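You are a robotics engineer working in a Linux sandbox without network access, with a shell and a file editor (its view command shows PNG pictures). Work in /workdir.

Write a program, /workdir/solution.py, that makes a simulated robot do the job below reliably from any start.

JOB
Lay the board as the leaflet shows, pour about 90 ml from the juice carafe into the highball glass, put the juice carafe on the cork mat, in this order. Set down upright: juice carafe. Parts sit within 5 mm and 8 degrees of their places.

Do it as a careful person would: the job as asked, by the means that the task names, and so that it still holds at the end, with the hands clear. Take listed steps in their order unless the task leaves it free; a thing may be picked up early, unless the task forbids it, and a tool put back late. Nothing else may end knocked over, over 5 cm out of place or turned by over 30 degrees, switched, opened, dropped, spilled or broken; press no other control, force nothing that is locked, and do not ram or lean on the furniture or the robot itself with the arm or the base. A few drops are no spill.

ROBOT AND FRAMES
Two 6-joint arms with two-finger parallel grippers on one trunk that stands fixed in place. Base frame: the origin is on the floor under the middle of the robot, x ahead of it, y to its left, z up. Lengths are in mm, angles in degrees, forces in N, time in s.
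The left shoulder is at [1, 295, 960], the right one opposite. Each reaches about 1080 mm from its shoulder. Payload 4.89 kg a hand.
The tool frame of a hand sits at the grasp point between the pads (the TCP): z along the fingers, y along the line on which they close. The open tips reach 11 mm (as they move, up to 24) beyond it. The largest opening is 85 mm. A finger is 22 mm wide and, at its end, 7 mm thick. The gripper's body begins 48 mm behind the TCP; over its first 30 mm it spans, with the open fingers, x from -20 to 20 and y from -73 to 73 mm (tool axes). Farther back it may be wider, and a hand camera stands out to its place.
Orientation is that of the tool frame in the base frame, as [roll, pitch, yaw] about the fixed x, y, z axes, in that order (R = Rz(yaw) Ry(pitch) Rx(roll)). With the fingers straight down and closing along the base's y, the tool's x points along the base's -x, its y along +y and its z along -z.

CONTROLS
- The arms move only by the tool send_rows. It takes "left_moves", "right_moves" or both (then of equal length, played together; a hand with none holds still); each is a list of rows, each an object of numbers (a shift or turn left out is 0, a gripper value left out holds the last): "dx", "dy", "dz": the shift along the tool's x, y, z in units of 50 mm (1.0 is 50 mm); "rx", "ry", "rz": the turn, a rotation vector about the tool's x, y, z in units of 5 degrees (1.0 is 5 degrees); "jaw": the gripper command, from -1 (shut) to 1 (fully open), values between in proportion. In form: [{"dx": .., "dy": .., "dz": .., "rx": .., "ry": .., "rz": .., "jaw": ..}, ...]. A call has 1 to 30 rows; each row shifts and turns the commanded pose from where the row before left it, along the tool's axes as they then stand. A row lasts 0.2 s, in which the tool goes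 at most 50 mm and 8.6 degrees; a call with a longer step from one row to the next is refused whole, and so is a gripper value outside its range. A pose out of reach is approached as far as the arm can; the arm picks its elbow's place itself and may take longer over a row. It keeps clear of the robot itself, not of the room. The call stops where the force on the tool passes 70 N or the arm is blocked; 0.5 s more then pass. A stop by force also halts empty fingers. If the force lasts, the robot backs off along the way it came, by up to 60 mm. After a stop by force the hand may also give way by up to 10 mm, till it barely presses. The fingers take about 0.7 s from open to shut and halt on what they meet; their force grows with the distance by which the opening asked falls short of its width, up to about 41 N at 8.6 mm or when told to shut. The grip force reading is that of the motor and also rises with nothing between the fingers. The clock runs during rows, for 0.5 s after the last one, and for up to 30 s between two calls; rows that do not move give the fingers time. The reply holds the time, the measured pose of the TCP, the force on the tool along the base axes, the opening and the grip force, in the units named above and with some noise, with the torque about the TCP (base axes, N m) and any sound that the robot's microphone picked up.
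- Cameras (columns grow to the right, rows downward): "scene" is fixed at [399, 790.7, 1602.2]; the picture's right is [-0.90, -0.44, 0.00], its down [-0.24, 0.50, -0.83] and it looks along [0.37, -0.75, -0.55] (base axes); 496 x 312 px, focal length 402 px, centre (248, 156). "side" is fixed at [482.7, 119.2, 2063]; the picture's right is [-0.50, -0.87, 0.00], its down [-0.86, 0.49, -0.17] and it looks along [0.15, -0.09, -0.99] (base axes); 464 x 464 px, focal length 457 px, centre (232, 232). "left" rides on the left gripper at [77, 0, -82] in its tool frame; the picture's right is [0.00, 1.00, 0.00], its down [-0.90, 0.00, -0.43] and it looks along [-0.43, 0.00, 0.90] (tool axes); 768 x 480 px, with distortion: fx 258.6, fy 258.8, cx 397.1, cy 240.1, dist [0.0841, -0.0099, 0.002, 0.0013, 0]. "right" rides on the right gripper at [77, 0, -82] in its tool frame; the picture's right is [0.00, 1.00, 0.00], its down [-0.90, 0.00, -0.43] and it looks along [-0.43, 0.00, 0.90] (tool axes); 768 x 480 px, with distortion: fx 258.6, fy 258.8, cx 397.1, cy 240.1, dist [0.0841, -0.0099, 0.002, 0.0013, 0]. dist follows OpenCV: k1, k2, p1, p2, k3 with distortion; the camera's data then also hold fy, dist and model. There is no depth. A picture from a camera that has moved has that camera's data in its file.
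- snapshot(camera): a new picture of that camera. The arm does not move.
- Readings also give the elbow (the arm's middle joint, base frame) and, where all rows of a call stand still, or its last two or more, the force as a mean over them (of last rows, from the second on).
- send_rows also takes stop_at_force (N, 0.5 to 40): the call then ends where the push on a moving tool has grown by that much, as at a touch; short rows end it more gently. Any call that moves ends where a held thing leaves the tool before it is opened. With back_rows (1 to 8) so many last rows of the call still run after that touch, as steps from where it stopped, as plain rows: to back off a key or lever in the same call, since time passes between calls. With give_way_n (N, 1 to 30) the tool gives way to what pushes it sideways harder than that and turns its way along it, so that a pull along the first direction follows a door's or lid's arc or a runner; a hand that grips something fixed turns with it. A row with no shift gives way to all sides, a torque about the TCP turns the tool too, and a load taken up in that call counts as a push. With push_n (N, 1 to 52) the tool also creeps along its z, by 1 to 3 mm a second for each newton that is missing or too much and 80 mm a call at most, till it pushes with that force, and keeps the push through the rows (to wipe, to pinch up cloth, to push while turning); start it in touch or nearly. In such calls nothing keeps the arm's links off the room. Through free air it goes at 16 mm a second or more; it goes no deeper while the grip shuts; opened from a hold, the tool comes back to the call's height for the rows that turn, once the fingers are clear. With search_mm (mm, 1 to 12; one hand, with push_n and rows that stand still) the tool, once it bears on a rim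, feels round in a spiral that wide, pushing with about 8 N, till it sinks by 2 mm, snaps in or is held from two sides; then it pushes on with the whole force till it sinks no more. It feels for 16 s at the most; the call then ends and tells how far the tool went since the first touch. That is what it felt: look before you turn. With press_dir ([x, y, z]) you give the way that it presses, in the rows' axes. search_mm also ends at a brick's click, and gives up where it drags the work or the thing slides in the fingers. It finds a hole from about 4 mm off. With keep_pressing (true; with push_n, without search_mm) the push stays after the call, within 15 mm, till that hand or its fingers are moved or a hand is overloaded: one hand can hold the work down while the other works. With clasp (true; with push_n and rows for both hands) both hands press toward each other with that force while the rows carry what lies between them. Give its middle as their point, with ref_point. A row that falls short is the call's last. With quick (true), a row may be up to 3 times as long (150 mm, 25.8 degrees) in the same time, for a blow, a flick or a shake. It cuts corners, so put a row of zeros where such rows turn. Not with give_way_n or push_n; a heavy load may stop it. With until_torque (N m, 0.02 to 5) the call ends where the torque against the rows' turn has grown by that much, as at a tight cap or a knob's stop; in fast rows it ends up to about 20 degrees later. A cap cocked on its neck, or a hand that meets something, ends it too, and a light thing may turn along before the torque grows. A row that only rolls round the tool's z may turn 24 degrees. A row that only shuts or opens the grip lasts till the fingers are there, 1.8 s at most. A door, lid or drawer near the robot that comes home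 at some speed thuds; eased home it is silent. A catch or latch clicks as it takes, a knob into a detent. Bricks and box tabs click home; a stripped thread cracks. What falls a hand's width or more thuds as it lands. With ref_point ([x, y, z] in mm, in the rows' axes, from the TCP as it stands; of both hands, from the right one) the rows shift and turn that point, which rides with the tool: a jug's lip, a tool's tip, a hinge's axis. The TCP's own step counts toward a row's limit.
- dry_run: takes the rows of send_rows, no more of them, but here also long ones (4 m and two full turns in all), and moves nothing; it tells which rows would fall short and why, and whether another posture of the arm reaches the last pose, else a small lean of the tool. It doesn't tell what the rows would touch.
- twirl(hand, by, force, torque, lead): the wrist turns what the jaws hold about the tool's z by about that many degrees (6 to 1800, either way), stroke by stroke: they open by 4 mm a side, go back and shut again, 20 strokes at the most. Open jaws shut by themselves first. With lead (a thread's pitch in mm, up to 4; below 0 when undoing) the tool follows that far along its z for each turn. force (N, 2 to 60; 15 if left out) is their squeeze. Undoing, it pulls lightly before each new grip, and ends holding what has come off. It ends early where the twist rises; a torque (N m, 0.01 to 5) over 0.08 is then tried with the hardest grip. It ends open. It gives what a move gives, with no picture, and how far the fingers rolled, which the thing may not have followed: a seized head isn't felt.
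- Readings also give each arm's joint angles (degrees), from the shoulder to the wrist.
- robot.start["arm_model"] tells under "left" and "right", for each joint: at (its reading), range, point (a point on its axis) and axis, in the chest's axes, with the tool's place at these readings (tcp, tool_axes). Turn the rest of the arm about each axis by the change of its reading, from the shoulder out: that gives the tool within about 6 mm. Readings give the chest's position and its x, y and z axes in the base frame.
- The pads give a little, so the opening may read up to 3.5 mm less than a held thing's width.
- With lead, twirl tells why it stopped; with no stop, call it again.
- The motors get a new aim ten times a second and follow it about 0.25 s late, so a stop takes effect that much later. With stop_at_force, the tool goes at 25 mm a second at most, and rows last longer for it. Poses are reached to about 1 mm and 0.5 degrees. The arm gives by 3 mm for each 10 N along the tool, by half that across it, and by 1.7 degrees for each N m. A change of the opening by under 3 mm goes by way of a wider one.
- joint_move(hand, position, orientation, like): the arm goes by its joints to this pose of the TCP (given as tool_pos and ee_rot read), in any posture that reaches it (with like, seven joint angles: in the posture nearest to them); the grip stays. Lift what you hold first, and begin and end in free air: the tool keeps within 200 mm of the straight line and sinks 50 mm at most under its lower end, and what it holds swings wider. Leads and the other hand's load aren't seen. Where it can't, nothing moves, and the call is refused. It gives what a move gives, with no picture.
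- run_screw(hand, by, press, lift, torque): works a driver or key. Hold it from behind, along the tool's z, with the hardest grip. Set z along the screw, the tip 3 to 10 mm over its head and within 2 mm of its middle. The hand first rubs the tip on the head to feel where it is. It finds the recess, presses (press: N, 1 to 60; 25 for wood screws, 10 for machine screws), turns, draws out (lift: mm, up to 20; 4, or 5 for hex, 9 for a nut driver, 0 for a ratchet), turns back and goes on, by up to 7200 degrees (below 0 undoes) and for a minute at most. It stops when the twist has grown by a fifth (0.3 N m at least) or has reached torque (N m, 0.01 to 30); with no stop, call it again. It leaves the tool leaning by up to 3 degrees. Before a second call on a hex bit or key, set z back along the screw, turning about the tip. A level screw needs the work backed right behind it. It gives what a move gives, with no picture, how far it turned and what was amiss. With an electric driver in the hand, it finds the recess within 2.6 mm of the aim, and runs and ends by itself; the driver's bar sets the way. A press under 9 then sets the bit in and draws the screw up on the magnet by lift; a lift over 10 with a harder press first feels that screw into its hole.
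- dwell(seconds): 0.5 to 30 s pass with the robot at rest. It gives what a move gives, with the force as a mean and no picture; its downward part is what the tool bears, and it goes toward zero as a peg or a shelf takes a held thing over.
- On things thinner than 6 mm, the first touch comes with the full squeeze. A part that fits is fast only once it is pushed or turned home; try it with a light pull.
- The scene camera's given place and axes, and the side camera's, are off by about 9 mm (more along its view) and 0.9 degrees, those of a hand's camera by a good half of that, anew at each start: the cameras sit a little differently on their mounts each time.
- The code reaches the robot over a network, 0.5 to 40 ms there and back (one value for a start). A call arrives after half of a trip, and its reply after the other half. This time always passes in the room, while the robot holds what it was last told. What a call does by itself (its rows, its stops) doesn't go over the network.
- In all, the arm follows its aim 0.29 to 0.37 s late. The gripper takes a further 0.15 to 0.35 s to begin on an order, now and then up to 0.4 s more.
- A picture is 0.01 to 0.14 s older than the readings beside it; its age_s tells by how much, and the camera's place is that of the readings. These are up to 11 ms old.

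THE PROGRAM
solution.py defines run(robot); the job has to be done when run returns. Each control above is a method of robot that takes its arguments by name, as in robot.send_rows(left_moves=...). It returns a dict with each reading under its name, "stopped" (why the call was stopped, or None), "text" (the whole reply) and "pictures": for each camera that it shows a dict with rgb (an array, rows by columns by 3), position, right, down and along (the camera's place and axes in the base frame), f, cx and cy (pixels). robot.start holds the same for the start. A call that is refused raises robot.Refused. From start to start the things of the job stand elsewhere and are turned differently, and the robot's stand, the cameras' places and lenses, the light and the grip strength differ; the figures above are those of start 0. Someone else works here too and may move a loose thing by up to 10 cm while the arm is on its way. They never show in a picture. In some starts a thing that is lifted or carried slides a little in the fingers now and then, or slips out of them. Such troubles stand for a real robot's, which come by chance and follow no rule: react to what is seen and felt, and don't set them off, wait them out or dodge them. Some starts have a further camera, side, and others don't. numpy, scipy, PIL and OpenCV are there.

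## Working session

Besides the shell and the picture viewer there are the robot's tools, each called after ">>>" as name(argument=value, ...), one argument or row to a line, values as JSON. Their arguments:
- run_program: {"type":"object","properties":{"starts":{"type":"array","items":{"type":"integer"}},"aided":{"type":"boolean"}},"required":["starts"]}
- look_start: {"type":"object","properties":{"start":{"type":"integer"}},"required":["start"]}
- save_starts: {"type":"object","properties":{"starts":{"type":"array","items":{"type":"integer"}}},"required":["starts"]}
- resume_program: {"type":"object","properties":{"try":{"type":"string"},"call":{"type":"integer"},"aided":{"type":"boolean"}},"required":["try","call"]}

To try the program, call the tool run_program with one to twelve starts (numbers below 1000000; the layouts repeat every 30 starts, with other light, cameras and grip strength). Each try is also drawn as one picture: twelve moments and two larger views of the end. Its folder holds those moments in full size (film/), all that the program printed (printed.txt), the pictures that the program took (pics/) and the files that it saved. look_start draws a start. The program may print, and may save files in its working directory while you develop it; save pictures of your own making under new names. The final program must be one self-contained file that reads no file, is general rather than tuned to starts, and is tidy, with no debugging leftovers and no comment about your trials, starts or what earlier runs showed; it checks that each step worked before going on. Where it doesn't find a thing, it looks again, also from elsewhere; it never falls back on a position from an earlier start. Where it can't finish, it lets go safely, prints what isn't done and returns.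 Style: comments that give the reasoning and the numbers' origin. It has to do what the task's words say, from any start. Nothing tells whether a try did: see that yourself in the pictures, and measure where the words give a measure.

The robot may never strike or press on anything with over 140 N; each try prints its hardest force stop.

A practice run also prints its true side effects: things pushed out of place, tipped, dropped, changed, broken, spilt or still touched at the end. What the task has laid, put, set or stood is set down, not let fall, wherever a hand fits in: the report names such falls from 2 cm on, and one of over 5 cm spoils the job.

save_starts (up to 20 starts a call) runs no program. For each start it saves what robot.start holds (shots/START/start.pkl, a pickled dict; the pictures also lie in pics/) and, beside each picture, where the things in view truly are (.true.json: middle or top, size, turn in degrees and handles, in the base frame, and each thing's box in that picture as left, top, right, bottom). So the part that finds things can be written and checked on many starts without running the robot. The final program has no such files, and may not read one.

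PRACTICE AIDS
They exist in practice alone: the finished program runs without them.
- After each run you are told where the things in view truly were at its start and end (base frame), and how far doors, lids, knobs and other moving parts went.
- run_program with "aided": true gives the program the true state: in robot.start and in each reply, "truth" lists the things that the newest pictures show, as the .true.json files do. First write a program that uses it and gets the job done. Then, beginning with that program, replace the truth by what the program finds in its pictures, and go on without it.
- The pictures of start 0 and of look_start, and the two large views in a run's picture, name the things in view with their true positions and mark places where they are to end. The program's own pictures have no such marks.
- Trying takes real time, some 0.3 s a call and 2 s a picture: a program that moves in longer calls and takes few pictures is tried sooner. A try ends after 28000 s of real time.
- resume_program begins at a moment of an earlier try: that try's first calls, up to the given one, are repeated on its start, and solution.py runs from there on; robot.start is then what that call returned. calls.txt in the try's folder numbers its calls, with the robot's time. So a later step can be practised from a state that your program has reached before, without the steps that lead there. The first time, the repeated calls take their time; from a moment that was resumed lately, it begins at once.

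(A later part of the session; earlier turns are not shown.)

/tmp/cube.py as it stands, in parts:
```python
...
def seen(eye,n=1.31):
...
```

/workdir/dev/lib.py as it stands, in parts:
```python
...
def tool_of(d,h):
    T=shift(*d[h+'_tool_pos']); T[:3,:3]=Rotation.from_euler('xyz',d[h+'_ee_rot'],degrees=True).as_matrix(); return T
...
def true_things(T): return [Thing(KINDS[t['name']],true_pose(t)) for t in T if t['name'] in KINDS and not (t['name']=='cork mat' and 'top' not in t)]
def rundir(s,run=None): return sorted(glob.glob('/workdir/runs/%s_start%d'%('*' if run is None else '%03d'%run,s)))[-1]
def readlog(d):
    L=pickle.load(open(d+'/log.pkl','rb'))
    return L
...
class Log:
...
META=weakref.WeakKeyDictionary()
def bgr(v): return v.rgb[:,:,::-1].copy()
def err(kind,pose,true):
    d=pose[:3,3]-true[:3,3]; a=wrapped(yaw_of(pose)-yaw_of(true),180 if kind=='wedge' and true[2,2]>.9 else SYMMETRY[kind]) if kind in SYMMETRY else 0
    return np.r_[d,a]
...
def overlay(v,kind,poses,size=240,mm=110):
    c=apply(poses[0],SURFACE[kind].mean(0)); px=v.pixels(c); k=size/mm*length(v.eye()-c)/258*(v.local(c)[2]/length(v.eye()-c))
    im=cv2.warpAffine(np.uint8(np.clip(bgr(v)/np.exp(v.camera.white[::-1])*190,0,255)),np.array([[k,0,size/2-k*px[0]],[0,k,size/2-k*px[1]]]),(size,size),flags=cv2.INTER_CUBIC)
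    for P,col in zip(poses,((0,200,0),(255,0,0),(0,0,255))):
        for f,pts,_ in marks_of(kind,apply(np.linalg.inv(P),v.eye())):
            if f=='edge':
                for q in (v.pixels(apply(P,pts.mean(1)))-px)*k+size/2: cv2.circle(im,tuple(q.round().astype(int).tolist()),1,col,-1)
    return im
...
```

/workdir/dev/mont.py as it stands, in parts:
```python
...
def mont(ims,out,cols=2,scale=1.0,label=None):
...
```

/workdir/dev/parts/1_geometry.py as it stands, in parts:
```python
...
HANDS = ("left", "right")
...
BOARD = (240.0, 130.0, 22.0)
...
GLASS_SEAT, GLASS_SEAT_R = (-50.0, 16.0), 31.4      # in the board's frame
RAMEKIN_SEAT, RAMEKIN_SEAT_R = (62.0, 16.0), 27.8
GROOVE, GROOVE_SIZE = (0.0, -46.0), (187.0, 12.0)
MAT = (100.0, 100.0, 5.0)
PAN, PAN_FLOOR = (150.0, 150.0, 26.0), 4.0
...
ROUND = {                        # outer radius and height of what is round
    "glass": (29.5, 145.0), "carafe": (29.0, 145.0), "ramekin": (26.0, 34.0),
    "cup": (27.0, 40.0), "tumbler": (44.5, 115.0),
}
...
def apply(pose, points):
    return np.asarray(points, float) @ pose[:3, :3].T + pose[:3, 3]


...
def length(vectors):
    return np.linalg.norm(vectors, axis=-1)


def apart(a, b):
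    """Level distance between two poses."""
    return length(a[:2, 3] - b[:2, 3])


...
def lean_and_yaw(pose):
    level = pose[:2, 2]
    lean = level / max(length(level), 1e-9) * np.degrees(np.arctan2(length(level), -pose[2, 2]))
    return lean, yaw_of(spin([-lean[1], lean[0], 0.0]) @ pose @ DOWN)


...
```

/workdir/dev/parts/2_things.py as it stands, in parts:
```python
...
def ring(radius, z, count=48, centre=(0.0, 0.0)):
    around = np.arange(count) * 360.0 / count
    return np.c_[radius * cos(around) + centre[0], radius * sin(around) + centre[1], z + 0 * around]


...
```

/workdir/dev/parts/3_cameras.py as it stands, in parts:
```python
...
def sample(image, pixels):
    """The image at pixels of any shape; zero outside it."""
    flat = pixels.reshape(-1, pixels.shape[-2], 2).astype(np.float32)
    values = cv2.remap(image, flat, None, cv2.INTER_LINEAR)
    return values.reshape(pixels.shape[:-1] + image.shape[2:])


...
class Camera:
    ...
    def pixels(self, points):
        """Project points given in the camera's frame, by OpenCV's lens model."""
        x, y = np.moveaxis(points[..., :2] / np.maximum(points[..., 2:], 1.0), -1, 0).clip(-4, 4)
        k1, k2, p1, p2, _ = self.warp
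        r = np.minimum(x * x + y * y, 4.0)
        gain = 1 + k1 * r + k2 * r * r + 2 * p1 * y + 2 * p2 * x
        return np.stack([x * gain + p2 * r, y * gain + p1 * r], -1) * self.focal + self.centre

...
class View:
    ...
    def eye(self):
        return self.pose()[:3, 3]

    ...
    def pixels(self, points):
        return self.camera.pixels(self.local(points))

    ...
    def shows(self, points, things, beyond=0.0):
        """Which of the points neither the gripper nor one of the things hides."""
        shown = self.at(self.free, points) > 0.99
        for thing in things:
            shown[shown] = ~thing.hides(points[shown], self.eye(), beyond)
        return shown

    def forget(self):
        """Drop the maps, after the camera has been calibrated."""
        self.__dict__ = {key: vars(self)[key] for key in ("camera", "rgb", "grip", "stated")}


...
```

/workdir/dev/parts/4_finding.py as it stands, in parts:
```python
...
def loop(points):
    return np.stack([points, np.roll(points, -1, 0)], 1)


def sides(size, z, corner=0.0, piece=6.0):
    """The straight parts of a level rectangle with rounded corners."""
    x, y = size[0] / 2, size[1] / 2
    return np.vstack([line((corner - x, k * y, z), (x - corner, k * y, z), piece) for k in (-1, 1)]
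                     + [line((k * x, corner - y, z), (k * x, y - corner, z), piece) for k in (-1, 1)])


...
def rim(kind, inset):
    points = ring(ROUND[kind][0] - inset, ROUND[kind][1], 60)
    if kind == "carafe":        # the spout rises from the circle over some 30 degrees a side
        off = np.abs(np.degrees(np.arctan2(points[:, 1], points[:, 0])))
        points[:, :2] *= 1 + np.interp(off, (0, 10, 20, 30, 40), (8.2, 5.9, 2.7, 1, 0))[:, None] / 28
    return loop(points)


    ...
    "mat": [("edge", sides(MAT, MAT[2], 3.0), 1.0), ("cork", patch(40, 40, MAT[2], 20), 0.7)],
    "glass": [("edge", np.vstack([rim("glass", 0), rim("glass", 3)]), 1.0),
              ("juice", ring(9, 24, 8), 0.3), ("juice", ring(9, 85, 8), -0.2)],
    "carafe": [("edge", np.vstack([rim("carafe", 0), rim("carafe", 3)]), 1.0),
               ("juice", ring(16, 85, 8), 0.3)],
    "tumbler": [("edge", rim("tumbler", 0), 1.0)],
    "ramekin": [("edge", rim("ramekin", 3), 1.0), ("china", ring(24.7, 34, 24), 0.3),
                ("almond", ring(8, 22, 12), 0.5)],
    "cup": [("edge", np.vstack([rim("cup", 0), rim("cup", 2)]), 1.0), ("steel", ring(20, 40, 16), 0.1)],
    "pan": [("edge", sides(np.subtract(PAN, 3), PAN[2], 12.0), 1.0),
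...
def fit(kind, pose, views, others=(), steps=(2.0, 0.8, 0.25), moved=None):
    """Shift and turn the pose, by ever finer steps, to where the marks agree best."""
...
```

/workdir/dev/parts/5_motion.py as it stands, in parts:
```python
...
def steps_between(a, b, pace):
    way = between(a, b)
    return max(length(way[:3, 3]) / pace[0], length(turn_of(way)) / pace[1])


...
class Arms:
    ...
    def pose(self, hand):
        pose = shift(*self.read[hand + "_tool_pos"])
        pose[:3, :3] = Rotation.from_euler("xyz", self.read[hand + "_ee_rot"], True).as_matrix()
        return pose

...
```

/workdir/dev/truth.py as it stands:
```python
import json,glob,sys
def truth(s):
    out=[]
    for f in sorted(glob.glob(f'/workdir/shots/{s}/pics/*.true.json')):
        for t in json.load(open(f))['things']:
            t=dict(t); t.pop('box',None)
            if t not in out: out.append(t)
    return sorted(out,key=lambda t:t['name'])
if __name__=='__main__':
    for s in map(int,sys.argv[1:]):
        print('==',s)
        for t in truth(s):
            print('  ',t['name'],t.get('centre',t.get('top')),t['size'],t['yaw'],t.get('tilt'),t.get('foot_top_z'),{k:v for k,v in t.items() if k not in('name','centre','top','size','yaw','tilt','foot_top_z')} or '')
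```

>>> run_program(
  starts=[60,61,62,63],
  aided=true,
)

```text
start 60: the program crashed; ended at 993 s after 506 calls; force stops 0; side effects: none; picture: runs/013_start60/film.png
truly, at the start (base frame, mm): serving board middle [723.0, -27.0, 956.0], turned 149.0 degrees; highball glass middle [522.0, -51.0, 1017.0], turned 94.0 degrees; large ice cube middle [687.0, 155.0, 959.0], turned -164.0 degrees; large ice cube middle [1006.0, 347.0, 959.0], turned 108.0 degrees; large ice cube middle [643.0, 320.0, 959.0], turned 91.0 degrees; large ice cube middle [761.0, 176.0, 959.0], turned 111.0 degrees; notched orange wedge middle [848.0, 139.0, 983.0], turned -93.0 degrees; almond ramekin middle [540.0, -216.0, 962.0], turned -157.0 degrees; copper straw middle [908.0, -49.0, 965.0], turned -89.0 degrees; juice carafe middle [840.0, -203.0, 1018.0], turned 65.0 degrees; cork mat top [720.0, -260.0, 950.0], turned -90.0 degrees; rocks glass middle [510.0, 110.0, 1002.0], turned -79.0 degrees
truly, at the end (base frame, mm): serving board middle [723.0, -27.0, 956.0], turned 149.0 degrees; highball glass middle [756.0, -67.0, 1032.0], turned 63.0 degrees; large ice cube middle [687.0, 155.0, 959.0], turned -164.0 degrees; large ice cube middle [1006.0, 347.0, 959.0], turned 108.0 degrees; large ice cube middle [643.0, 320.0, 959.0], turned 91.0 degrees; large ice cube middle [761.0, 176.0, 959.0], turned 111.0 degrees; notched orange wedge middle [780.0, -81.0, 1103.0], turned -29.0 degrees; almond ramekin middle [661.0, -9.0, 977.0], turned -143.0 degrees; copper straw middle [746.0, 13.0, 964.0], turned -31.0 degrees; juice carafe middle [840.0, -203.0, 1018.0], turned 65.0 degrees; cork mat top [720.0, -260.0, 950.0], turned -90.0 degrees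; cork mat middle [720.0, -260.0, 948.0], turned -90.0 degrees; straw rest middle [908.0, -49.0, 955.0], turned -89.0 degrees; garnish cup middle [849.0, 164.0, 965.0], turned -93.0 degrees; rocks glass middle [510.0, 110.0, 1002.0], turned -79.0 degrees; drink leaflet middle [1038.0, 90.0, 1078.0], turned -90.0 degrees
p takes the cube to its place.
Once more: no grip takes the cube to its place.
Once more: no grip takes the cube to its place.
Once more: no grip takes the cube to its place.
Once more: no grip takes the cube to its place.
Once more: no grip takes the cube to its place.
Once more: no grip takes the cube to its place.
Once more: no grip takes the cube to its place.
Once more: no grip takes the cube to its place.
Once more: no grip takes the cube to its place.
Once more: no grip takes the cube to its place.
Once more: no grip takes the cube to its place.
Once more: no grip takes the cube to its place.
Once more: no grip takes the cube to its place.
Once more: the straw did not show where it had been.
Once more: the straw was not found.
Once more: the straw was not found.
real 1173 cpu 436 sim 994 calls 507
Traceback (most recent call last):
  File "solution.py", line 1691, in work
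    if self.in_place(kind) and not any(self.room.held.values()):
       ~~~~~~~~~~~~~^^^^^^
  File "solution.py", line 1435, in in_place
    pose, place = self.room.the(kind).pose, self.places(kind)[1][0]
                  ~~~~~~~~~~~~~^^^^^^
  File "solution.py", line 1004, in the
    raise Failed(f"the {kind} was not found")
<run_path>.Failed: the straw was not found

During handling of the above exception, another exception occurred:

Traceback (most recent call last):
  File "solution.py", line 1738, in run
    try: _run(spy)
         ~~~~^^^^^
  File "solution.py", line 1714, in run
    Job(robot).work()
    ~~~~~~~~~~~~~~~^^
  File "solution.py", line 1696, in work
    self.recover()
    ~~~~~~~~~~~~^^
  File "solution.py", line 1710, in recover
    self.eyes.survey()
    ~~~~~~~~~~~~~~~~^^
  File "solution.py", line 1189, in survey
    views += self.sweep(self.area, turned)
             ~~~~~~~~~~^^^^^^^^^^^^^^^^^^^
  File "solution.py", line 1171, in sweep
    self.room.go(hand, poses[best])
    ~~~~~~~~~~~~^^^^^^^^^^^^^^^^^^^
  File "solution.py", line 1100, in go
    arms.move(hand, stations, STEADY if load else QUICK, upright)
    ~~~~~~~~~^^^^^^^^^^^^^^^^^^^^^^^^^^^^^^^^^^^^^^^^^^^^^^^^^^^^
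  File "solution.py", line 966, in move
    raise Failed(f"the {hand} arm stopped on its way: {why}")
<run_path>.Failed: the right arm stopped on its way: it fell short

start 61: the program crashed; ended at 2283 s after 1177 calls; force stops 0; side effects: none; picture: runs/013_start61/film.png
truly, at the start (base frame, mm): serving board middle [713.0, 92.0, 956.0], turned -102.0 degrees; highball glass middle [542.0, -187.0, 1017.0], turned 90.0 degrees; large ice cube middle [982.0, 288.0, 959.0], turned -131.0 degrees; large ice cube middle [561.0, 357.0, 959.0], turned -172.0 degrees; large ice cube middle [737.0, 260.0, 959.0], turned 86.0 degrees; large ice cube middle [571.0, 270.0, 959.0], turned 127.0 degrees; notched orange wedge middle [851.0, 170.0, 983.0], turned -102.0 degrees; almond ramekin middle [589.0, -398.0, 962.0], turned 164.0 degrees; copper straw middle [865.0, -32.0, 965.0], turned -85.0 degrees; juice carafe middle [741.0, -95.0, 1018.0], turned -41.0 degrees; cork mat top [720.0, -260.0, 950.0], turned -90.0 degrees; rocks glass middle [510.0, 110.0, 1002.0], turned -79.0 degrees
truly, at the end (base frame, mm): serving board middle [713.0, 92.0, 956.0], turned -102.0 degrees; highball glass middle [642.0, 298.0, 1017.0], turned 87.0 degrees; large ice cube middle [982.0, 288.0, 959.0], turned -131.0 degrees; large ice cube middle [483.0, 337.0, 959.0], turned -180.0 degrees; large ice cube middle [737.0, 260.0, 959.0], turned 86.0 degrees; large ice cube middle [571.0, 270.0, 959.0], turned 127.0 degrees; notched orange wedge middle [478.0, 457.0, 951.0], turned -91.0 degrees; almond ramekin middle [717.0, 27.0, 977.0], turned 93.0 degrees; copper straw middle [668.0, 102.0, 964.0], turned -102.0 degrees; juice carafe middle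 [741.0, -95.0, 1018.0], turned -41.0 degrees; cork mat top [720.0, -260.0, 950.0], turned -90.0 degrees; ice pan middle [790.0, 365.0, 958.0], turned -90.0 degrees; garnish cup middle [856.0, 194.0, 965.0], turned -102.0 degrees; rocks glass middle [510.0, 110.0, 1002.0], turned -79.0 degrees; drink leaflet middle [1043.0, 7.0, 1078.0], turned -86.0 degrees; straw rest middle [864.0, -32.0, 955.0], turned -85.0 degrees
re it had been.
Once more: the glass did not show where it had been.
Once more: the glass did not show where it had been.
Once more: the glass did not show where it had been.
Once more: the glass did not show where it had been.
Once more: the glass did not show where it had been.
Once more: the glass did not show where it had been.
Once more: the glass did not show where it had been.
Once more: the glass did not show where it had been.
Once more: the glass did not show where it had been.
Once more: the glass did not show where it had been.
Once more: the straw did not show where it had been.
Once more: the straw was not found.
Once more: the straw was not found.
Once more: the straw was not found.
Once more: the straw was not found.
Once more: the straw was not found.
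real 2019 cpu 327 sim 2283 calls 1178
Traceback (most recent call last):
  File "solution.py", line 1691, in work
    if self.in_place(kind) and not any(self.room.held.values()):
       ~~~~~~~~~~~~~^^^^^^
  File "solution.py", line 1435, in in_place
    pose, place = self.room.the(kind).pose, self.places(kind)[1][0]
                  ~~~~~~~~~~~~~^^^^^^
  File "solution.py", line 1004, in the
    raise Failed(f"the {kind} was not found")
<run_path>.Failed: the straw was not found

During handling of the above exception, another exception occurred:

Traceback (most recent call last):
  File "solution.py", line 1738, in run
    try: _run(spy)
         ~~~~^^^^^
  File "solution.py", line 1714, in run
    Job(robot).work()
    ~~~~~~~~~~~~~~~^^
  File "solution.py", line 1696, in work
    self.recover()
    ~~~~~~~~~~~~^^
  File "solution.py", line 1710, in recover
    self.eyes.survey()
    ~~~~~~~~~~~~~~~~^^
  File "solution.py", line 1189, in survey
    views += self.sweep(self.area, turned)
             ~~~~~~~~~~^^^^^^^^^^^^^^^^^^^
  File "solution.py", line 1171, in sweep
    self.room.go(hand, poses[best])
    ~~~~~~~~~~~~^^^^^^^^^^^^^^^^^^^
  File "solution.py", line 1100, in go
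    arms.move(hand, stations, STEADY if load else QUICK, upright)
    ~~~~~~~~~^^^^^^^^^^^^^^^^^^^^^^^^^^^^^^^^^^^^^^^^^^^^^^^^^^^^
  File "solution.py", line 966, in move
    raise Failed(f"the {hand} arm stopped on its way: {why}")
<run_path>.Failed: the left arm stopped on its way: it fell short

start 62: the program crashed; ended at 1628 s after 879 calls; force stops 0; side effects: none; picture: runs/013_start62/film.png
truly, at the start (base frame, mm): serving board middle [663.0, -40.0, 956.0], turned 91.0 degrees; highball glass middle [532.0, -517.0, 1017.0], turned 52.0 degrees; large ice cube middle [767.0, 64.0, 959.0], turned 153.0 degrees; large ice cube middle [970.0, 142.0, 959.0], turned -63.0 degrees; large ice cube middle [955.0, 259.0, 959.0], turned -68.0 degrees; large ice cube middle [761.0, 208.0, 963.0], turned 114.0 degrees; notched orange wedge middle [841.0, 92.0, 951.0], turned 1.0 degrees; almond ramekin middle [808.0, -46.0, 962.0], turned -128.0 degrees; copper straw middle [803.0, -211.0, 965.0], turned -53.0 degrees; juice carafe middle [634.0, -296.0, 1018.0], turned -176.0 degrees; cork mat top [720.0, -410.0, 950.0], turned -90.0 degrees; rocks glass middle [510.0, -40.0, 1002.0], turned -79.0 degrees
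truly, at the end (base frame, mm): serving board middle [663.0, -40.0, 956.0], turned 91.0 degrees; highball glass middle [649.0, -90.0, 1032.0], turned 172.0 degrees; large ice cube middle [480.0, 102.0, 959.0], turned 30.0 degrees; large ice cube middle [970.0, 142.0, 959.0], turned -63.0 degrees; large ice cube middle [955.0, 259.0, 959.0], turned -68.0 degrees; large ice cube middle [761.0, 208.0, 963.0], turned 114.0 degrees; notched orange wedge middle [521.0, -220.0, 960.0], turned -91.0 degrees; almond ramekin middle [646.0, 22.0, 977.0], turned -127.0 degrees; copper straw middle [709.0, -41.0, 964.0], turned -89.0 degrees; juice carafe middle [634.0, -296.0, 1018.0], turned -176.0 degrees; cork mat top [720.0, -410.0, 950.0], turned -90.0 degrees
where it had been.
Once more: the glass did not show where it had been.
Once more: the glass did not show where it had been.
Once more: the glass did not show where it had been.
Once more: the glass did not show where it had been.
Once more: the glass did not show where it had been.
Once more: the glass did not show where it had been.
Once more: the glass did not show where it had been.
Once more: the glass did not show where it had been.
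Once more: the glass did not show where it had been.
Once more: the glass did not show where it had been.
Once more: the straw did not show where it had been.
Once more: the straw was not found.
Once more: the straw was not found.
Once more: the straw was not found.
real 1515 cpu 236 sim 1628 calls 880
Traceback (most recent call last):
  File "solution.py", line 1691, in work
    if self.in_place(kind) and not any(self.room.held.values()):
       ~~~~~~~~~~~~~^^^^^^
  File "solution.py", line 1435, in in_place
    pose, place = self.room.the(kind).pose, self.places(kind)[1][0]
                  ~~~~~~~~~~~~~^^^^^^
  File "solution.py", line 1004, in the
    raise Failed(f"the {kind} was not found")
<run_path>.Failed: the straw was not found

During handling of the above exception, another exception occurred:

Traceback (most recent call last):
  File "solution.py", line 1738, in run
    try: _run(spy)
         ~~~~^^^^^
  File "solution.py", line 1714, in run
    Job(robot).work()
    ~~~~~~~~~~~~~~~^^
  File "solution.py", line 1696, in work
    self.recover()
    ~~~~~~~~~~~~^^
  File "solution.py", line 1710, in recover
    self.eyes.survey()
    ~~~~~~~~~~~~~~~~^^
  File "solution.py", line 1189, in survey
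    views += self.sweep(self.area, turned)
             ~~~~~~~~~~^^^^^^^^^^^^^^^^^^^
  File "solution.py", line 1157, in sweep
    self.room.park(other)
    ~~~~~~~~~~~~~~^^^^^^^
  File "solution.py", line 1107, in park
    self.go(hand, goal)
    ~~~~~~~^^^^^^^^^^^^
  File "solution.py", line 1100, in go
    arms.move(hand, stations, STEADY if load else QUICK, upright)
    ~~~~~~~~~^^^^^^^^^^^^^^^^^^^^^^^^^^^^^^^^^^^^^^^^^^^^^^^^^^^^
  File "solution.py", line 966, in move
    raise Failed(f"the {hand} arm stopped on its way: {why}")
<run_path>.Failed: the right arm stopped on its way: it fell short

start 63: the program crashed; ended at 2035 s after 1053 calls; force stops 0; side effects: none; picture: runs/013_start63/film.png
truly, at the start (base frame, mm): serving board middle [714.0, 6.0, 956.0], turned -179.0 degrees; highball glass middle [555.0, -392.0, 1017.0], turned 35.0 degrees; large ice cube middle [967.0, 211.0, 959.0], turned 144.0 degrees; large ice cube middle [748.0, 241.0, 959.0], turned 55.0 degrees; large ice cube middle [740.0, 164.0, 959.0], turned 100.0 degrees; large ice cube middle [655.0, 401.0, 959.0], turned 64.0 degrees; notched orange wedge middle [832.0, 139.0, 983.0], turned -104.0 degrees; almond ramekin middle [888.0, -229.0, 962.0], turned 123.0 degrees; copper straw middle [890.0, 10.0, 965.0], turned -81.0 degrees; juice carafe middle [607.0, -177.0, 1018.0], turned 150.0 degrees; cork mat top [720.0, -260.0, 950.0], turned -90.0 degrees; rocks glass middle [510.0, 110.0, 1002.0], turned -79.0 degrees
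truly, at the end (base frame, mm): serving board middle [714.0, 6.0, 956.0], turned -179.0 degrees; highball glass middle [765.0, -9.0, 1032.0], turned 20.0 degrees; large ice cube middle [967.0, 211.0, 959.0], turned 144.0 degrees; large ice cube middle [762.0, -14.0, 1014.0], turned 31.0 degrees; large ice cube middle [845.0, -131.0, 959.0], turned 168.0 degrees; large ice cube middle [761.0, -11.0, 986.0], turned 30.0 degrees; notched orange wedge middle [644.0, 177.0, 951.0], turned -120.0 degrees; almond ramekin middle [653.0, -11.0, 977.0], turned 91.0 degrees; copper straw middle [712.0, 53.0, 964.0], turned 1.0 degrees; juice carafe middle [607.0, -177.0, 1018.0], turned 150.0 degrees; cork mat top [720.0, -260.0, 950.0], turned -90.0 degrees; ice pan middle [790.0, 365.0, 958.0], turned -90.0 degrees; garnish cup middle [839.0, 164.0, 965.0], turned -104.0 degrees; rocks glass middle [510.0, 110.0, 1002.0], turned -79.0 degrees

Once more: the glass did not show where it had been.
Once more: the glass did not show where it had been.
Once more: the glass did not show where it had been.
Once more: the glass did not show where it had been.
Once more: the glass did not show where it had been.
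Once more: the glass did not show where it had been.
Once more: the glass did not show where it had been.
Once more: the left arm stopped on its way: it fell short.
Once more: the right arm stopped on its way: stopped in row 10 (right hand): the held thing left the tool; the commanded pose is now the measured one.
Once more: the straw did not show where it had been.
Once more: the straw was not found.
Once more: the straw was not found.
Once more: the straw was not found.
Once more: the straw was not found.
real 1856 cpu 273 sim 2035 calls 1054
Traceback (most recent call last):
  File "solution.py", line 1691, in work
    if self.in_place(kind) and not any(self.room.held.values()):
       ~~~~~~~~~~~~~^^^^^^
  File "solution.py", line 1435, in in_place
    pose, place = self.room.the(kind).pose, self.places(kind)[1][0]
                  ~~~~~~~~~~~~~^^^^^^
  File "solution.py", line 1004, in the
    raise Failed(f"the {kind} was not found")
<run_path>.Failed: the straw was not found

During handling of the above exception, another exception occurred:

Traceback (most recent call last):
  File "solution.py", line 1738, in run
    try: _run(spy)
         ~~~~^^^^^
  File "solution.py", line 1714, in run
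    Job(robot).work()
    ~~~~~~~~~~~~~~~^^
  File "solution.py", line 1696, in work
    self.recover()
    ~~~~~~~~~~~~^^
  File "solution.py", line 1710, in recover
    self.eyes.survey()
    ~~~~~~~~~~~~~~~~^^
  File "solution.py", line 1189, in survey
    views += self.sweep(self.area, turned)
             ~~~~~~~~~~^^^^^^^^^^^^^^^^^^^
  File "solution.py", line 1171, in sweep
    self.room.go(hand, poses[best])
    ~~~~~~~~~~~~^^^^^^^^^^^^^^^^^^^
  File "solution.py", line 1100, in go
    arms.move(hand, stations, STEADY if load else QUICK, upright)
    ~~~~~~~~~^^^^^^^^^^^^^^^^^^^^^^^^^^^^^^^^^^^^^^^^^^^^^^^^^^^^
  File "solution.py", line 966, in move
    raise Failed(f"the {hand} arm stopped on its way: {why}")
<run_path>.Failed: the left arm stopped on its way: it fell short
```

```bash
cd /workdir; for s in 60 61 62 63; do echo == $s; uniq -c runs/013_start$s/printed.txt | head -20 | cut -c1-150 | grep -v File; done; ls -la runs/013_start61 | head; head -5 runs/013_start60/calls.txt | cut -c1-200
```

```text
== 60
      3 Once more: the glass did not show where it had been.
     16 Once more: no grip takes the cube to its place.
      1 Once more: the straw did not show where it had been.
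      2 Once more: the straw was not found.
      1 real 1173 cpu 436 sim 994 calls 507
      1 Traceback (most recent call last):
      1     if self.in_place(kind) and not any(self.room.held.values()):
      1        ~~~~~~~~~~~~~^^^^^^
      1     pose, place = self.room.the(kind).pose, self.places(kind)[1][0]
      1                   ~~~~~~~~~~~~~^^^^^^
      1     raise Failed(f"the {kind} was not found")
      1 <run_path>.Failed: the straw was not found
      1 
      1 During handling of the above exception, another exception occurred:
      1 
      1 Traceback (most recent call last):
== 61
      8 Once more: the board did not show where it had been.
     21 Once more: the glass did not show where it had been.
      1 Once more: the straw did not show where it had been.
      5 Once more: the straw was not found.
      1 real 2019 cpu 327 sim 2283 calls 1178
      1 Traceback (most recent call last):
      1     if self.in_place(kind) and not any(self.room.held.values()):
      1        ~~~~~~~~~~~~~^^^^^^
      1     pose, place = self.room.the(kind).pose, self.places(kind)[1][0]
      1                   ~~~~~~~~~~~~~^^^^^^
      1     raise Failed(f"the {kind} was not found")
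      1 <run_path>.Failed: the straw was not found
      1 
      1 During handling of the above exception, another exception occurred:
      1 
      1 Traceback (most recent call last):
== 62
      1 Once more: the board did not show where it had been.
     22 Once more: the glass did not show where it had been.
      1 Once more: the straw did not show where it had been.
      3 Once more: the straw was not found.
      1 real 1515 cpu 236 sim 1628 calls 880
      1 Traceback (most recent call last):
      1     if self.in_place(kind) and not any(self.room.held.values()):
      1        ~~~~~~~~~~~~~^^^^^^
      1     pose, place = self.room.the(kind).pose, self.places(kind)[1][0]
      1                   ~~~~~~~~~~~~~^^^^^^
      1     raise Failed(f"the {kind} was not found")
      1 <run_path>.Failed: the straw was not found
      1 
      1 During handling of the above exception, another exception occurred:
      1 
      1 Traceback (most recent call last):
== 63
     17 Once more: the glass did not show where it had been.
      1 Once more: the left arm stopped on its way: it fell short.
      1 Once more: the right arm stopped on its way: stopped in row 10 (right hand): the held thing left the tool; the commanded pose is now the measu
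      1 Once more: the straw did not show where it had been.
      4 Once more: the straw was not found.
      1 real 1856 cpu 273 sim 2035 calls 1054
      1 Traceback (most recent call last):
      1     if self.in_place(kind) and not any(self.room.held.values()):
      1        ~~~~~~~~~~~~~^^^^^^
      1     pose, place = self.room.the(kind).pose, self.places(kind)[1][0]
      1                   ~~~~~~~~~~~~~^^^^^^
      1     raise Failed(f"the {kind} was not found")
      1 <run_path>.Failed: the straw was not found
      1 
      1 During handling of the above exception, another exception occurred:
      1 
      1 Traceback (most recent call last):
total 152912
drwxr-xr-x  4 agent agent      4096 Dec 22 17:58 .
drwxr-xr-x 30 agent agent      4096 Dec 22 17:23 ..
-rw-r--r--  1 agent agent     26167 Jan  1  1970 calls.txt
drwxr-xr-x  2 agent agent      4096 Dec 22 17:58 film
-rw-r--r--  1 agent agent   1638999 Jan  1  1970 film.png
-rw-r--r--  1 agent agent 154773036 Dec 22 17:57 log.pkl
drwxr-xr-x  2 agent agent     24576 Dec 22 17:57 pics
-rw-r--r--  1 agent agent      3491 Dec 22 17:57 printed.txt
-rw-r--r--  1 agent agent     86496 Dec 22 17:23 solution.py
1 3.3 s send_rows
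2 6.4 s send_rows
3 7.4 s send_rows
4 7.4 s snapshot
5 11.1 s send_rows
```

View /workdir/runs/013_start60/film.png

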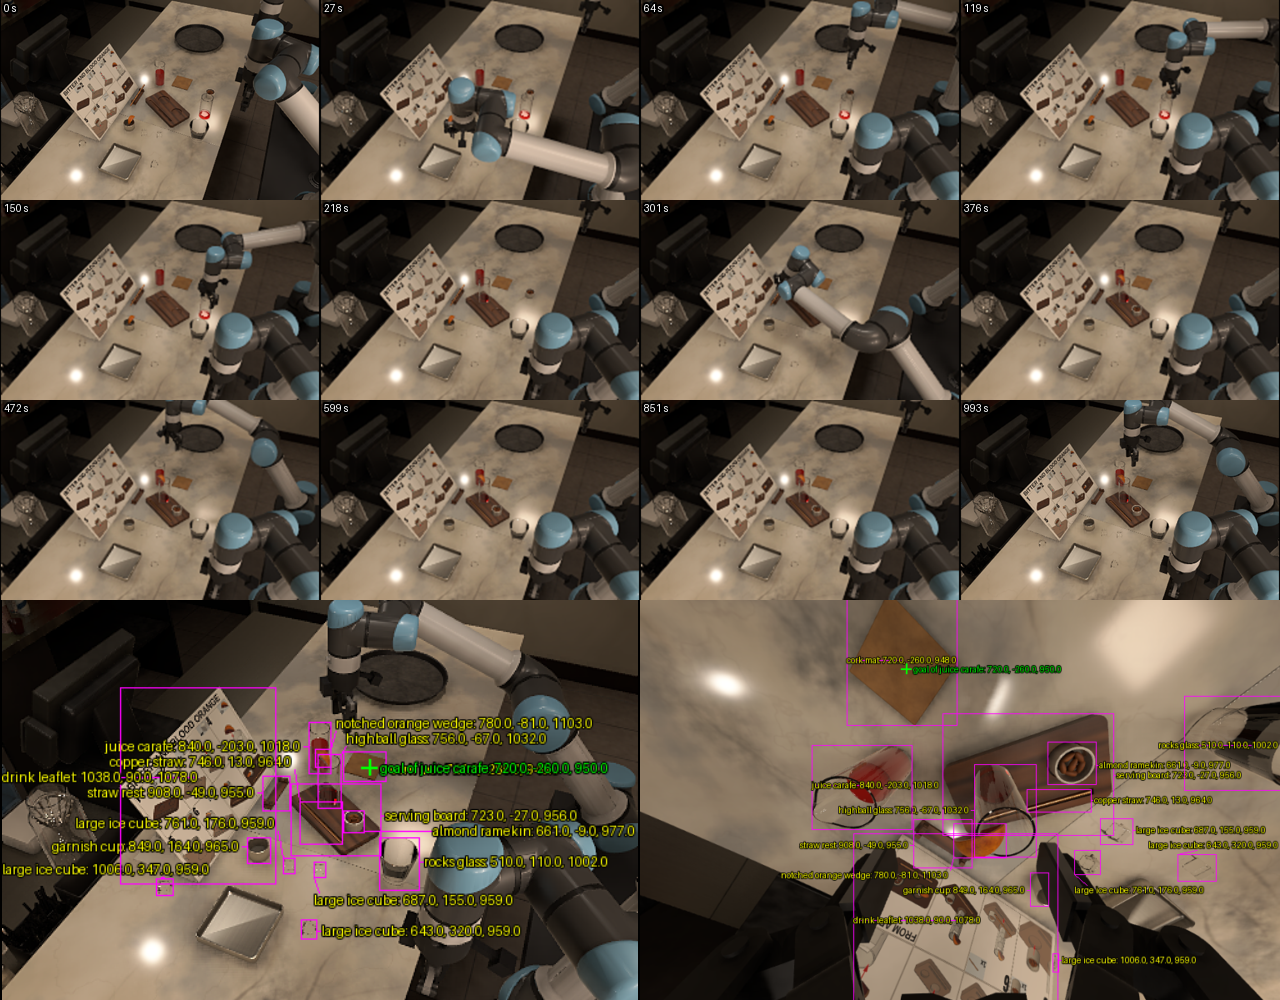

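```bash
cd /workdir; cat > dev/t_close.py <<'E'
import os; os.environ['OPENBLAS_NUM_THREADS']='1'
exec(open('/workdir/dev/lib.py').read())
ims=[];lab=[]
for s in (60,61,63):
    g=Log(rundir(s,13)); k=0
    for v in g.views:
        m=META[v]
        if m['where'][-2] in ('pick','put'):
            k+=1
            if k>(14 if s==60 else 6): break
            T=true_things(m['truth']); tool=tool_of(m['read'],m['name'])
            out=f"{s} n{m['n']} {m['where'][-2]} w{m['read'][m['name']+'_width']:.0f} lean {length(lean_and_yaw(tool)[0]):.0f}"
            for t in T:
                if t.kind in ('glass','board') and apart(t.pose,tool)<150:
                    r=fit(t.kind,t.pose,[v],[o for o in T if o is not t]); out+=f" | {t.kind} {r.score:.2f} seen {r.seen:.2f} e{err(t.kind,r.pose,t.pose)}"
            print(out); ims.append(bgr(v)); lab.append(f"{s} n{m['n']}"); v.forget()
mont([ims[i] for i in (0,1,4,5,6,14,15,16,20,22,23,25)],'/workdir/v/a.png',3,.6,[lab[i] for i in (0,1,4,5,6,14,15,16,20,22,23,25)])
E
python3 dev/t_close.py; cat dev/mont.py
```

```text
60 n42 pick w85 lean 0 | glass 0.37 seen 1.00 e[-0.25 -0.55  0.    0.  ]
60 n55 pick w85 lean 0 | glass 0.36 seen 1.00 e[-0.25 -0.55  0.    0.  ]
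60 n68 pick w85 lean 0 | glass 0.40 seen 1.00 e[ 0.   -0.55  0.    0.  ]
60 n78 pick w59 lean 0 | glass 0.46 seen 0.52 e[-0.25 -0.3   0.    0.  ]
60 n82 put w59 lean 0 | board 0.63 seen 0.77 e[-0.55 -0.8   0.    0.4 ] | glass 0.39 seen 0.50 e[-0.55 -1.7   0.    0.  ]
60 n92 put w76 lean 0 | board 0.59 seen 0.80 e[-0.95 -0.8   0.    0.4 ] | glass 0.36 seen 1.00 e[ 0.   -0.25  0.    0.  ]
60 n106 pick w40 lean 30
60 n116 pick w21 lean 30
60 n120 put w21 lean 30 | board 0.42 seen 0.23 e[-0.55  0.55  0.    0.  ] | glass 0.43 seen 0.93 e[0.25 0.   0.   0.  ]
60 n130 put w32 lean 30 | board 0.45 seen 0.38 e[-0.75  0.25  0.    0.44] | glass 0.47 seen 0.84 e[0.25 0.   0.   0.  ]
60 n134 pick w70 lean 0
60 n144 pick w51 lean 0
60 n148 put w51 lean 0 | board 0.61 seen 0.53 e[-0.55  0.    0.    0.27] | glass 0.00 seen 0.00 e[0. 0. 0. 0.]
60 n158 put w62 lean 0 | board 0.62 seen 0.78 e[-0.55 -0.25  0.    0.27] | glass 0.18 seen 0.00 e[0. 0. 0. 0.]
61 n43 pick w85 lean 0 | glass 0.38 seen 1.00 e[-0.65 -0.8   0.    0.  ]
61 n53 pick w58 lean 1 | glass 0.48 seen 0.47 e[0.  0.3 0.  0. ]
61 n57 put w58 lean 0 | board 0.49 seen 0.65 e[1.2  0.25 0.   0.5 ] | glass 0.32 seen 0.51 e[-0.55  0.    0.    0.  ]
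61 n70 put w58 lean 1 | board 0.49 seen 0.65 e[1.2  0.25 0.   0.4 ] | glass 0.33 seen 0.47 e[-0.8 -0.5  0.   0. ]
61 n83 put w58 lean 0 | board 0.48 seen 0.66 e[0.95 0.   0.   0.4 ] | glass 0.38 seen 0.46 e[ 0.55 -0.4   0.    0.  ]
61 n96 put w58 lean 1 | board 0.49 seen 0.66 e[0.95 0.25 0.   0.4 ] | glass 0.32 seen 0.47 e[ 0.55 -0.15  0.    0.  ]
63 n42 pick w86 lean 15 | glass 0.42 seen 1.00 e[ 0.25 -0.25  0.    0.  ]
63 n52 pick w59 lean 15 | glass 0.27 seen 0.57 e[-1.3   0.25  0.    0.  ]
63 n56 put w59 lean 15 | board 0.59 seen 0.64 e[ 0.25 -0.25  0.   -0.5 ] | glass 0.31 seen 0.57 e[-1.35  0.8   0.    0.  ]
63 n66 put w76 lean 15 | board 0.56 seen 0.70 e[-0.25 -0.55  0.   -0.5 ] | glass 0.38 seen 1.00 e[-0.55 -0.25  0.    0.  ]
63 n71 pick w48 lean 15
63 n82 put w28 lean 15 | board 0.60 seen 0.63 e[-0.25 -0.5   0.   -0.5 ] | glass 0.43 seen 0.70 e[-0.25  0.    0.    0.  ]
import cv2,numpy as np,sys
def mont(ims,out,cols=2,scale=1.0,label=None):
    ims=[cv2.imread(i) if isinstance(i,str) else i for i in ims]
    ims=[cv2.cvtColor(i,cv2.COLOR_GRAY2BGR) if i.ndim==2 else i for i in ims]
    if scale!=1: ims=[cv2.resize(i,None,fx=scale,fy=scale,interpolation=cv2.INTER_AREA if scale<1 else cv2.INTER_CUBIC) for i in ims]
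    H=max(i.shape[0] for i in ims);W=max(i.shape[1] for i in ims);rows=-(-len(ims)//cols)
    M=np.zeros((rows*H,cols*W,3),np.uint8)
    for k,i in enumerate(ims):
        y,x=k//cols*H,k%cols*W; M[y:y+i.shape[0],x:x+i.shape[1]]=i
        if label: cv2.putText(M,str(label[k]),(x+3,y+13),0,0.45,(0,255,0),1)
    cv2.imwrite(out,M)
if __name__=='__main__':
    mont(sys.argv[4:],sys.argv[1],int(sys.argv[2]),float(sys.argv[3]),[a.split('/')[-1][:-4] for a in sys.argv[4:]])
```

View /workdir/v/a.png

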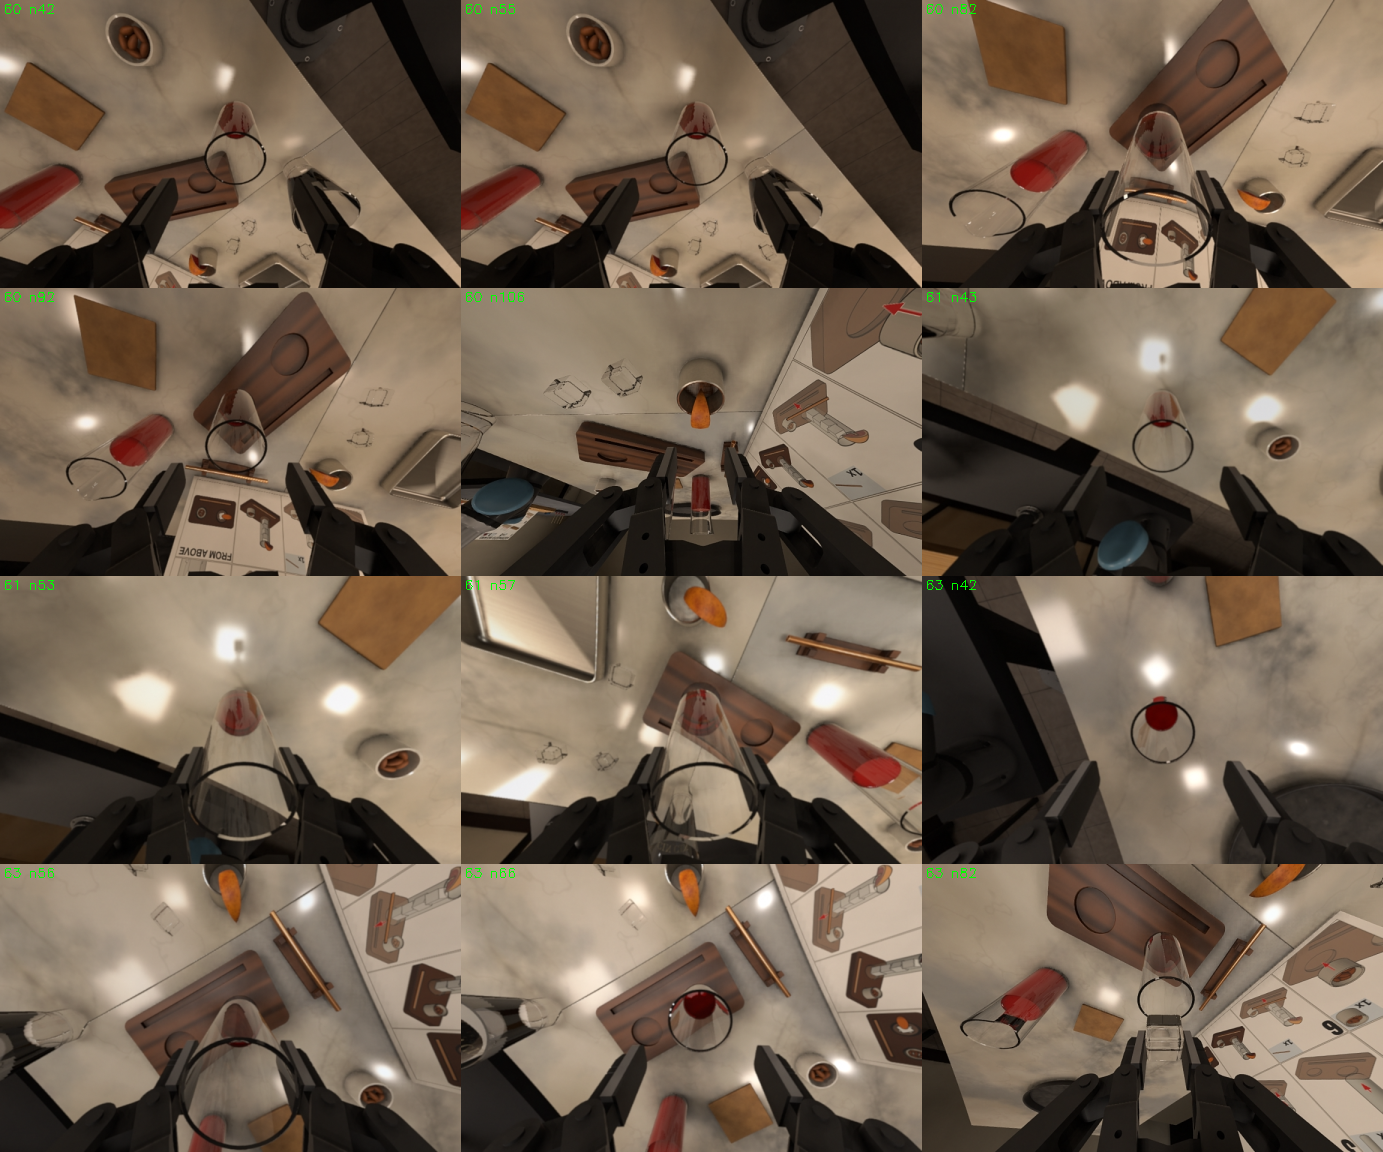

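```bash
cd /workdir; cat > dev/prune.py <<'E'
# drop repeated snapshots (same pose, same place in the program) from logs, and the pics folders
exec(open('/workdir/dev/lib.py').read())
import shutil
for d in sorted(glob.glob('/workdir/runs/%03d_*'%int(sys.argv[1]))):
    shutil.rmtree(d+'/pics',ignore_errors=True)
    L=readlog(d); seen=[]; last=L[0]; out=[]; k=0
    for e in L:
        if e['call']!='snapshot':
            if 'left_width' in e: last=e
            if e['call']!='start': e['pictures']={}
            out.append(e); continue
        n=list(e['pictures'])[0]; P=tool_of(last,n) if n in HANDS else np.eye(4); key=(n,tuple(e['where'][-3:]),round(sum(sum(t.get('centre',[0])) for t in e.get('truth',[]))/20))
        if any(a==key and steps_between(P,Q,(6,3))<1 for a,Q in seen): continue
        seen.append((key,P)); out.append(e); k+=1
    pickle.dump(out,open(d+'/log.pkl','wb')); print(d,k)
E
python3 dev/prune.py 13; du -sh runs/013*
cat > dev/t_prof.py <<'E'
import os; os.environ['OPENBLAS_NUM_THREADS']='1'
exec(open('/workdir/dev/lib.py').read())
R={}
ins=np.arange(-1.5,5.1,.5)
for s in (60,61,62,63):
    g=Log(rundir(s,13))
    for v in g.views:
        m=META[v]; T=true_things(m['truth'])
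        for t in T:
            if t.kind in ROUND and abs(t.pose[2,3]-952)<9:
                d=length(v.eye()-apply(t.pose,(0,0,ROUND[t.kind][1])))
                if d<330:
                    r=fit(t.kind,t.pose,[v],[o for o in T if o is not t],(.4,.15))
                    if r.seen<.9: continue
                    pr=[]
                    for i in ins:
                        pts=apply(r.pose,rim(t.kind,i)); px=v.pixels(pts.mean(1)); way=np.diff(v.pixels(pts),axis=1)[:,0]@(1,1j); way=(way/abs(way))**2
                        pr.append((sample(v.edges,px)*np.c_[way.real,way.imag]).sum(1).mean())
                    R.setdefault((t.kind,int(d>200)),[]).append(pr)
        v.forget()
print(ins)
for k in sorted(R): print(k,len(R[k]),(100*np.mean(R[k],0)).astype(int))
E
python3 dev/t_prof.py
```

```text
/workdir/runs/013_start60 73
/workdir/runs/013_start61 93
/workdir/runs/013_start62 100
/workdir/runs/013_start63 110
39M	runs/013_start60
49M	runs/013_start61
51M	runs/013_start62
56M	runs/013_start63
[-1.5 -1.  -0.5  0.   0.5  1.   1.5  2.   2.5  3.   3.5  4.   4.5  5. ]
('carafe', 0) 6 [ 5 15 35 55 60 56 54 57 55 42 21  9  4  3]
('carafe', 1) 53 [15 28 44 57 59 51 47 52 56 49 34 22 13  8]
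('cup', 0) 2 [ 8 19 42 61 54 35 26 35 49 44 30 23 21 22]
('cup', 1) 16 [15 23 34 41 42 43 47 53 57 51 41 29 20 14]
('glass', 0) 16 [ 5 15 38 66 70 55 53 67 69 48 23  9  4  4]
('glass', 1) 67 [17 31 51 66 65 53 53 65 68 54 36 21 11  7]
('ramekin', 0) 18 [16 35 62 70 43 19 13 19 42 73 74 50 28 18]
('ramekin', 1) 39 [39 54 62 58 43 29 26 34 52 70 75 67 51 36]
('tumbler', 0) 4 [ 7 14 33 54 51 38 37 44 48 42 35 24 13  7]
('tumbler', 1) 35 [13 23 37 49 50 44 39 39 41 41 37 29 21 14]
```

```bash
cd /workdir; python3 - <<'E'
import re
p='dev/parts/4_finding.py'; s=open(p).read()
s=s.replace('rim("glass", 0), rim("glass", 3)','rim("glass", 0.3), rim("glass", 2.3)').replace('rim("carafe", 0), rim("carafe", 3)','rim("carafe", 0.3), rim("carafe", 2.3)').replace('rim("cup", 0), rim("cup", 2)','rim("cup", 0.2), rim("cup", 2.6)').replace('rim("ramekin", 3)','rim("ramekin", 3.3)').replace('rim("tumbler", 0)','rim("tumbler", 0.3)')
open(p,'w').write(s)
E
cat > dev/t_prof.py <<'E'
import os; os.environ['OPENBLAS_NUM_THREADS']='1'
exec(open('/workdir/dev/lib.py').read())
R={}
ins=np.arange(-3,3.1,.5)
M={'outline':('board',lambda i:sides(np.add(BOARD,2*i),22,14)),'gseat':('board',lambda i:loop(ring(GLASS_SEAT_R+i,22,40,GLASS_SEAT))),'rseat':('board',lambda i:loop(ring(RAMEKIN_SEAT_R+i,22,40,RAMEKIN_SEAT))),'groove':('board',lambda i:sides(np.add(GROOVE_SIZE,2*i),22)+(*GROOVE,0)),
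'mat':('mat',lambda i:sides(np.add(MAT,2*i),5,3)),'pan':('pan',lambda i:sides(np.add(PAN,2*i-3),26,12))}
ims=[];lab=[]
for s in (60,61,62,63):
    g=Log(rundir(s,13)); k=0
    for v in g.views:
        m=META[v]; T=true_things(m['truth'])
        for t in T:
            d=length(v.eye()-t.pose[:3,3]); O=[o for o in T if o is not t]
            if t.kind=='straw' and d<300 and k<6 and (m['where'][-2]!='sweep'):
                k+=1; r=fit(t.kind,t.pose,[v],[o for o in O if o.kind not in('rest',)]); r2=fit(t.kind,t.pose,[v],[o for o in O if o.kind not in ('board','rest')]); ims.append(overlay(v,'straw',[r2.pose],330,230)); lab.append('%d %s %.2f %.2f / %.2f %.2f'%(s,m['where'][-2],r.score,r.seen,r2.score,r2.seen)); print(lab[-1],err('straw',r2.pose,t.pose))
            if t.kind in ('board','mat','pan') and d<330:
                r=fit(t.kind,t.pose,[v],O,(.4,.15))
                if r.seen<.8: continue
                for name,(kind,f) in M.items():
                    if kind!=t.kind: continue
                    pr=[]
                    for i in ins:
                        pts=apply(r.pose,f(i)); pts=pts[v.shows(pts.mean(1),O)]
                        if len(pts)<10: break
                        px=v.pixels(pts.mean(1)); way=np.diff(v.pixels(pts),axis=1)[:,0]@(1,1j); way=(way/abs(way))**2
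                        pr.append((sample(v.edges,px)*np.c_[way.real,way.imag]).sum(1).mean())
                    else: R.setdefault(name,[]).append(pr)
        v.forget()
print(ins)
for k in sorted(R): print(k,len(R[k]),(100*np.mean(R[k],0)).astype(int))
mont(ims[:16],'/workdir/v/a.png',4,1,lab)
E
python3 dev/t_prof.py
```

```text
60 pick 0.45 1.00 / 0.45 1.00 [0.25 0.8  0.   0.51]
60 pick 0.57 0.27 / 0.57 0.27 [1.2  0.55 0.   0.25]
60 put 0.45 0.32 / 0.45 0.32 [-1.75 -1.9   0.   -2.13]
60 put 0.00 0.00 / 0.48 1.00 [1.05 1.05 0.   0.19]
60 look_round 0.00 0.00 / 0.44 1.00 [1.1  0.25 0.   0.51]
60 look_round 0.00 0.00 / 0.45 1.00 [-0.8 -0.7  0.   0.7]
61 look_round 0.00 0.00 / 0.00 0.00 [0. 0. 0. 0.]
61 look_round 0.00 0.00 / 0.00 0.00 [0. 0. 0. 0.]
61 pick 0.29 0.07 / 0.29 0.07 [-6.3   0.    0.   -4.87]
61 pick 0.00 0.00 / 0.00 0.00 [0. 0. 0. 0.]
61 put 0.32 0.12 / 0.32 0.12 [3.9  1.75 0.   2.83]
61 put 0.40 0.27 / 0.40 0.27 [0.7  1.45 0.   0.45]
62 put 0.51 0.65 / 0.51 0.65 [-1.3   1.3   0.    0.06]
62 put 0.34 0.25 / 0.34 0.25 [3.3  4.8  0.   3.53]
62 pick 0.00 0.00 / 0.00 0.00 [0. 0. 0. 0.]
62 pick 0.00 0.00 / 0.00 0.00 [0. 0. 0. 0.]
62 pick 0.44 0.68 / 0.44 0.68 [-0.25  1.45  0.   -0.32]
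62 pick 0.39 0.12 / 0.39 0.12 [-0.85 -1.15  0.   -2.29]
63 put 0.51 1.00 / 0.51 1.00 [-0.65 -0.8   0.    0.25]
63 put 0.49 1.00 / 0.49 1.00 [ 2.    1.05  0.   -0.6 ]
63 pick 0.00 0.00 / 0.00 0.00 [0. 0. 0. 0.]
63 pick 0.00 0.00 / 0.00 0.00 [0. 0. 0. 0.]
63 pick 0.17 0.08 / 0.17 0.08 [ 8.35  8.4   0.   -0.73]
63 pick 0.49 1.00 / 0.49 1.00 [0.   0.25 0.   0.  ]
[-3.  -2.5 -2.  -1.5 -1.  -0.5  0.   0.5  1.   1.5  2.   2.5  3. ]
groove 5 [27 30 33 43 61 73 67 50 30 17 11 10 11]
gseat 7 [29 28 28 34 49 64 66 53 36 22 13  7  3]
mat 4 [15 23 33 45 59 74 83 80 67 50 36 26 21]
outline 7 [12 19 30 46 65 79 77 58 37 24 19 18 21]
pan 4 [44 50 50 50 58 67 68 55 37 23 15 13 14]
rseat 5 [25 27 29 38 52 64 64 49 30 15  7  4  3]
```

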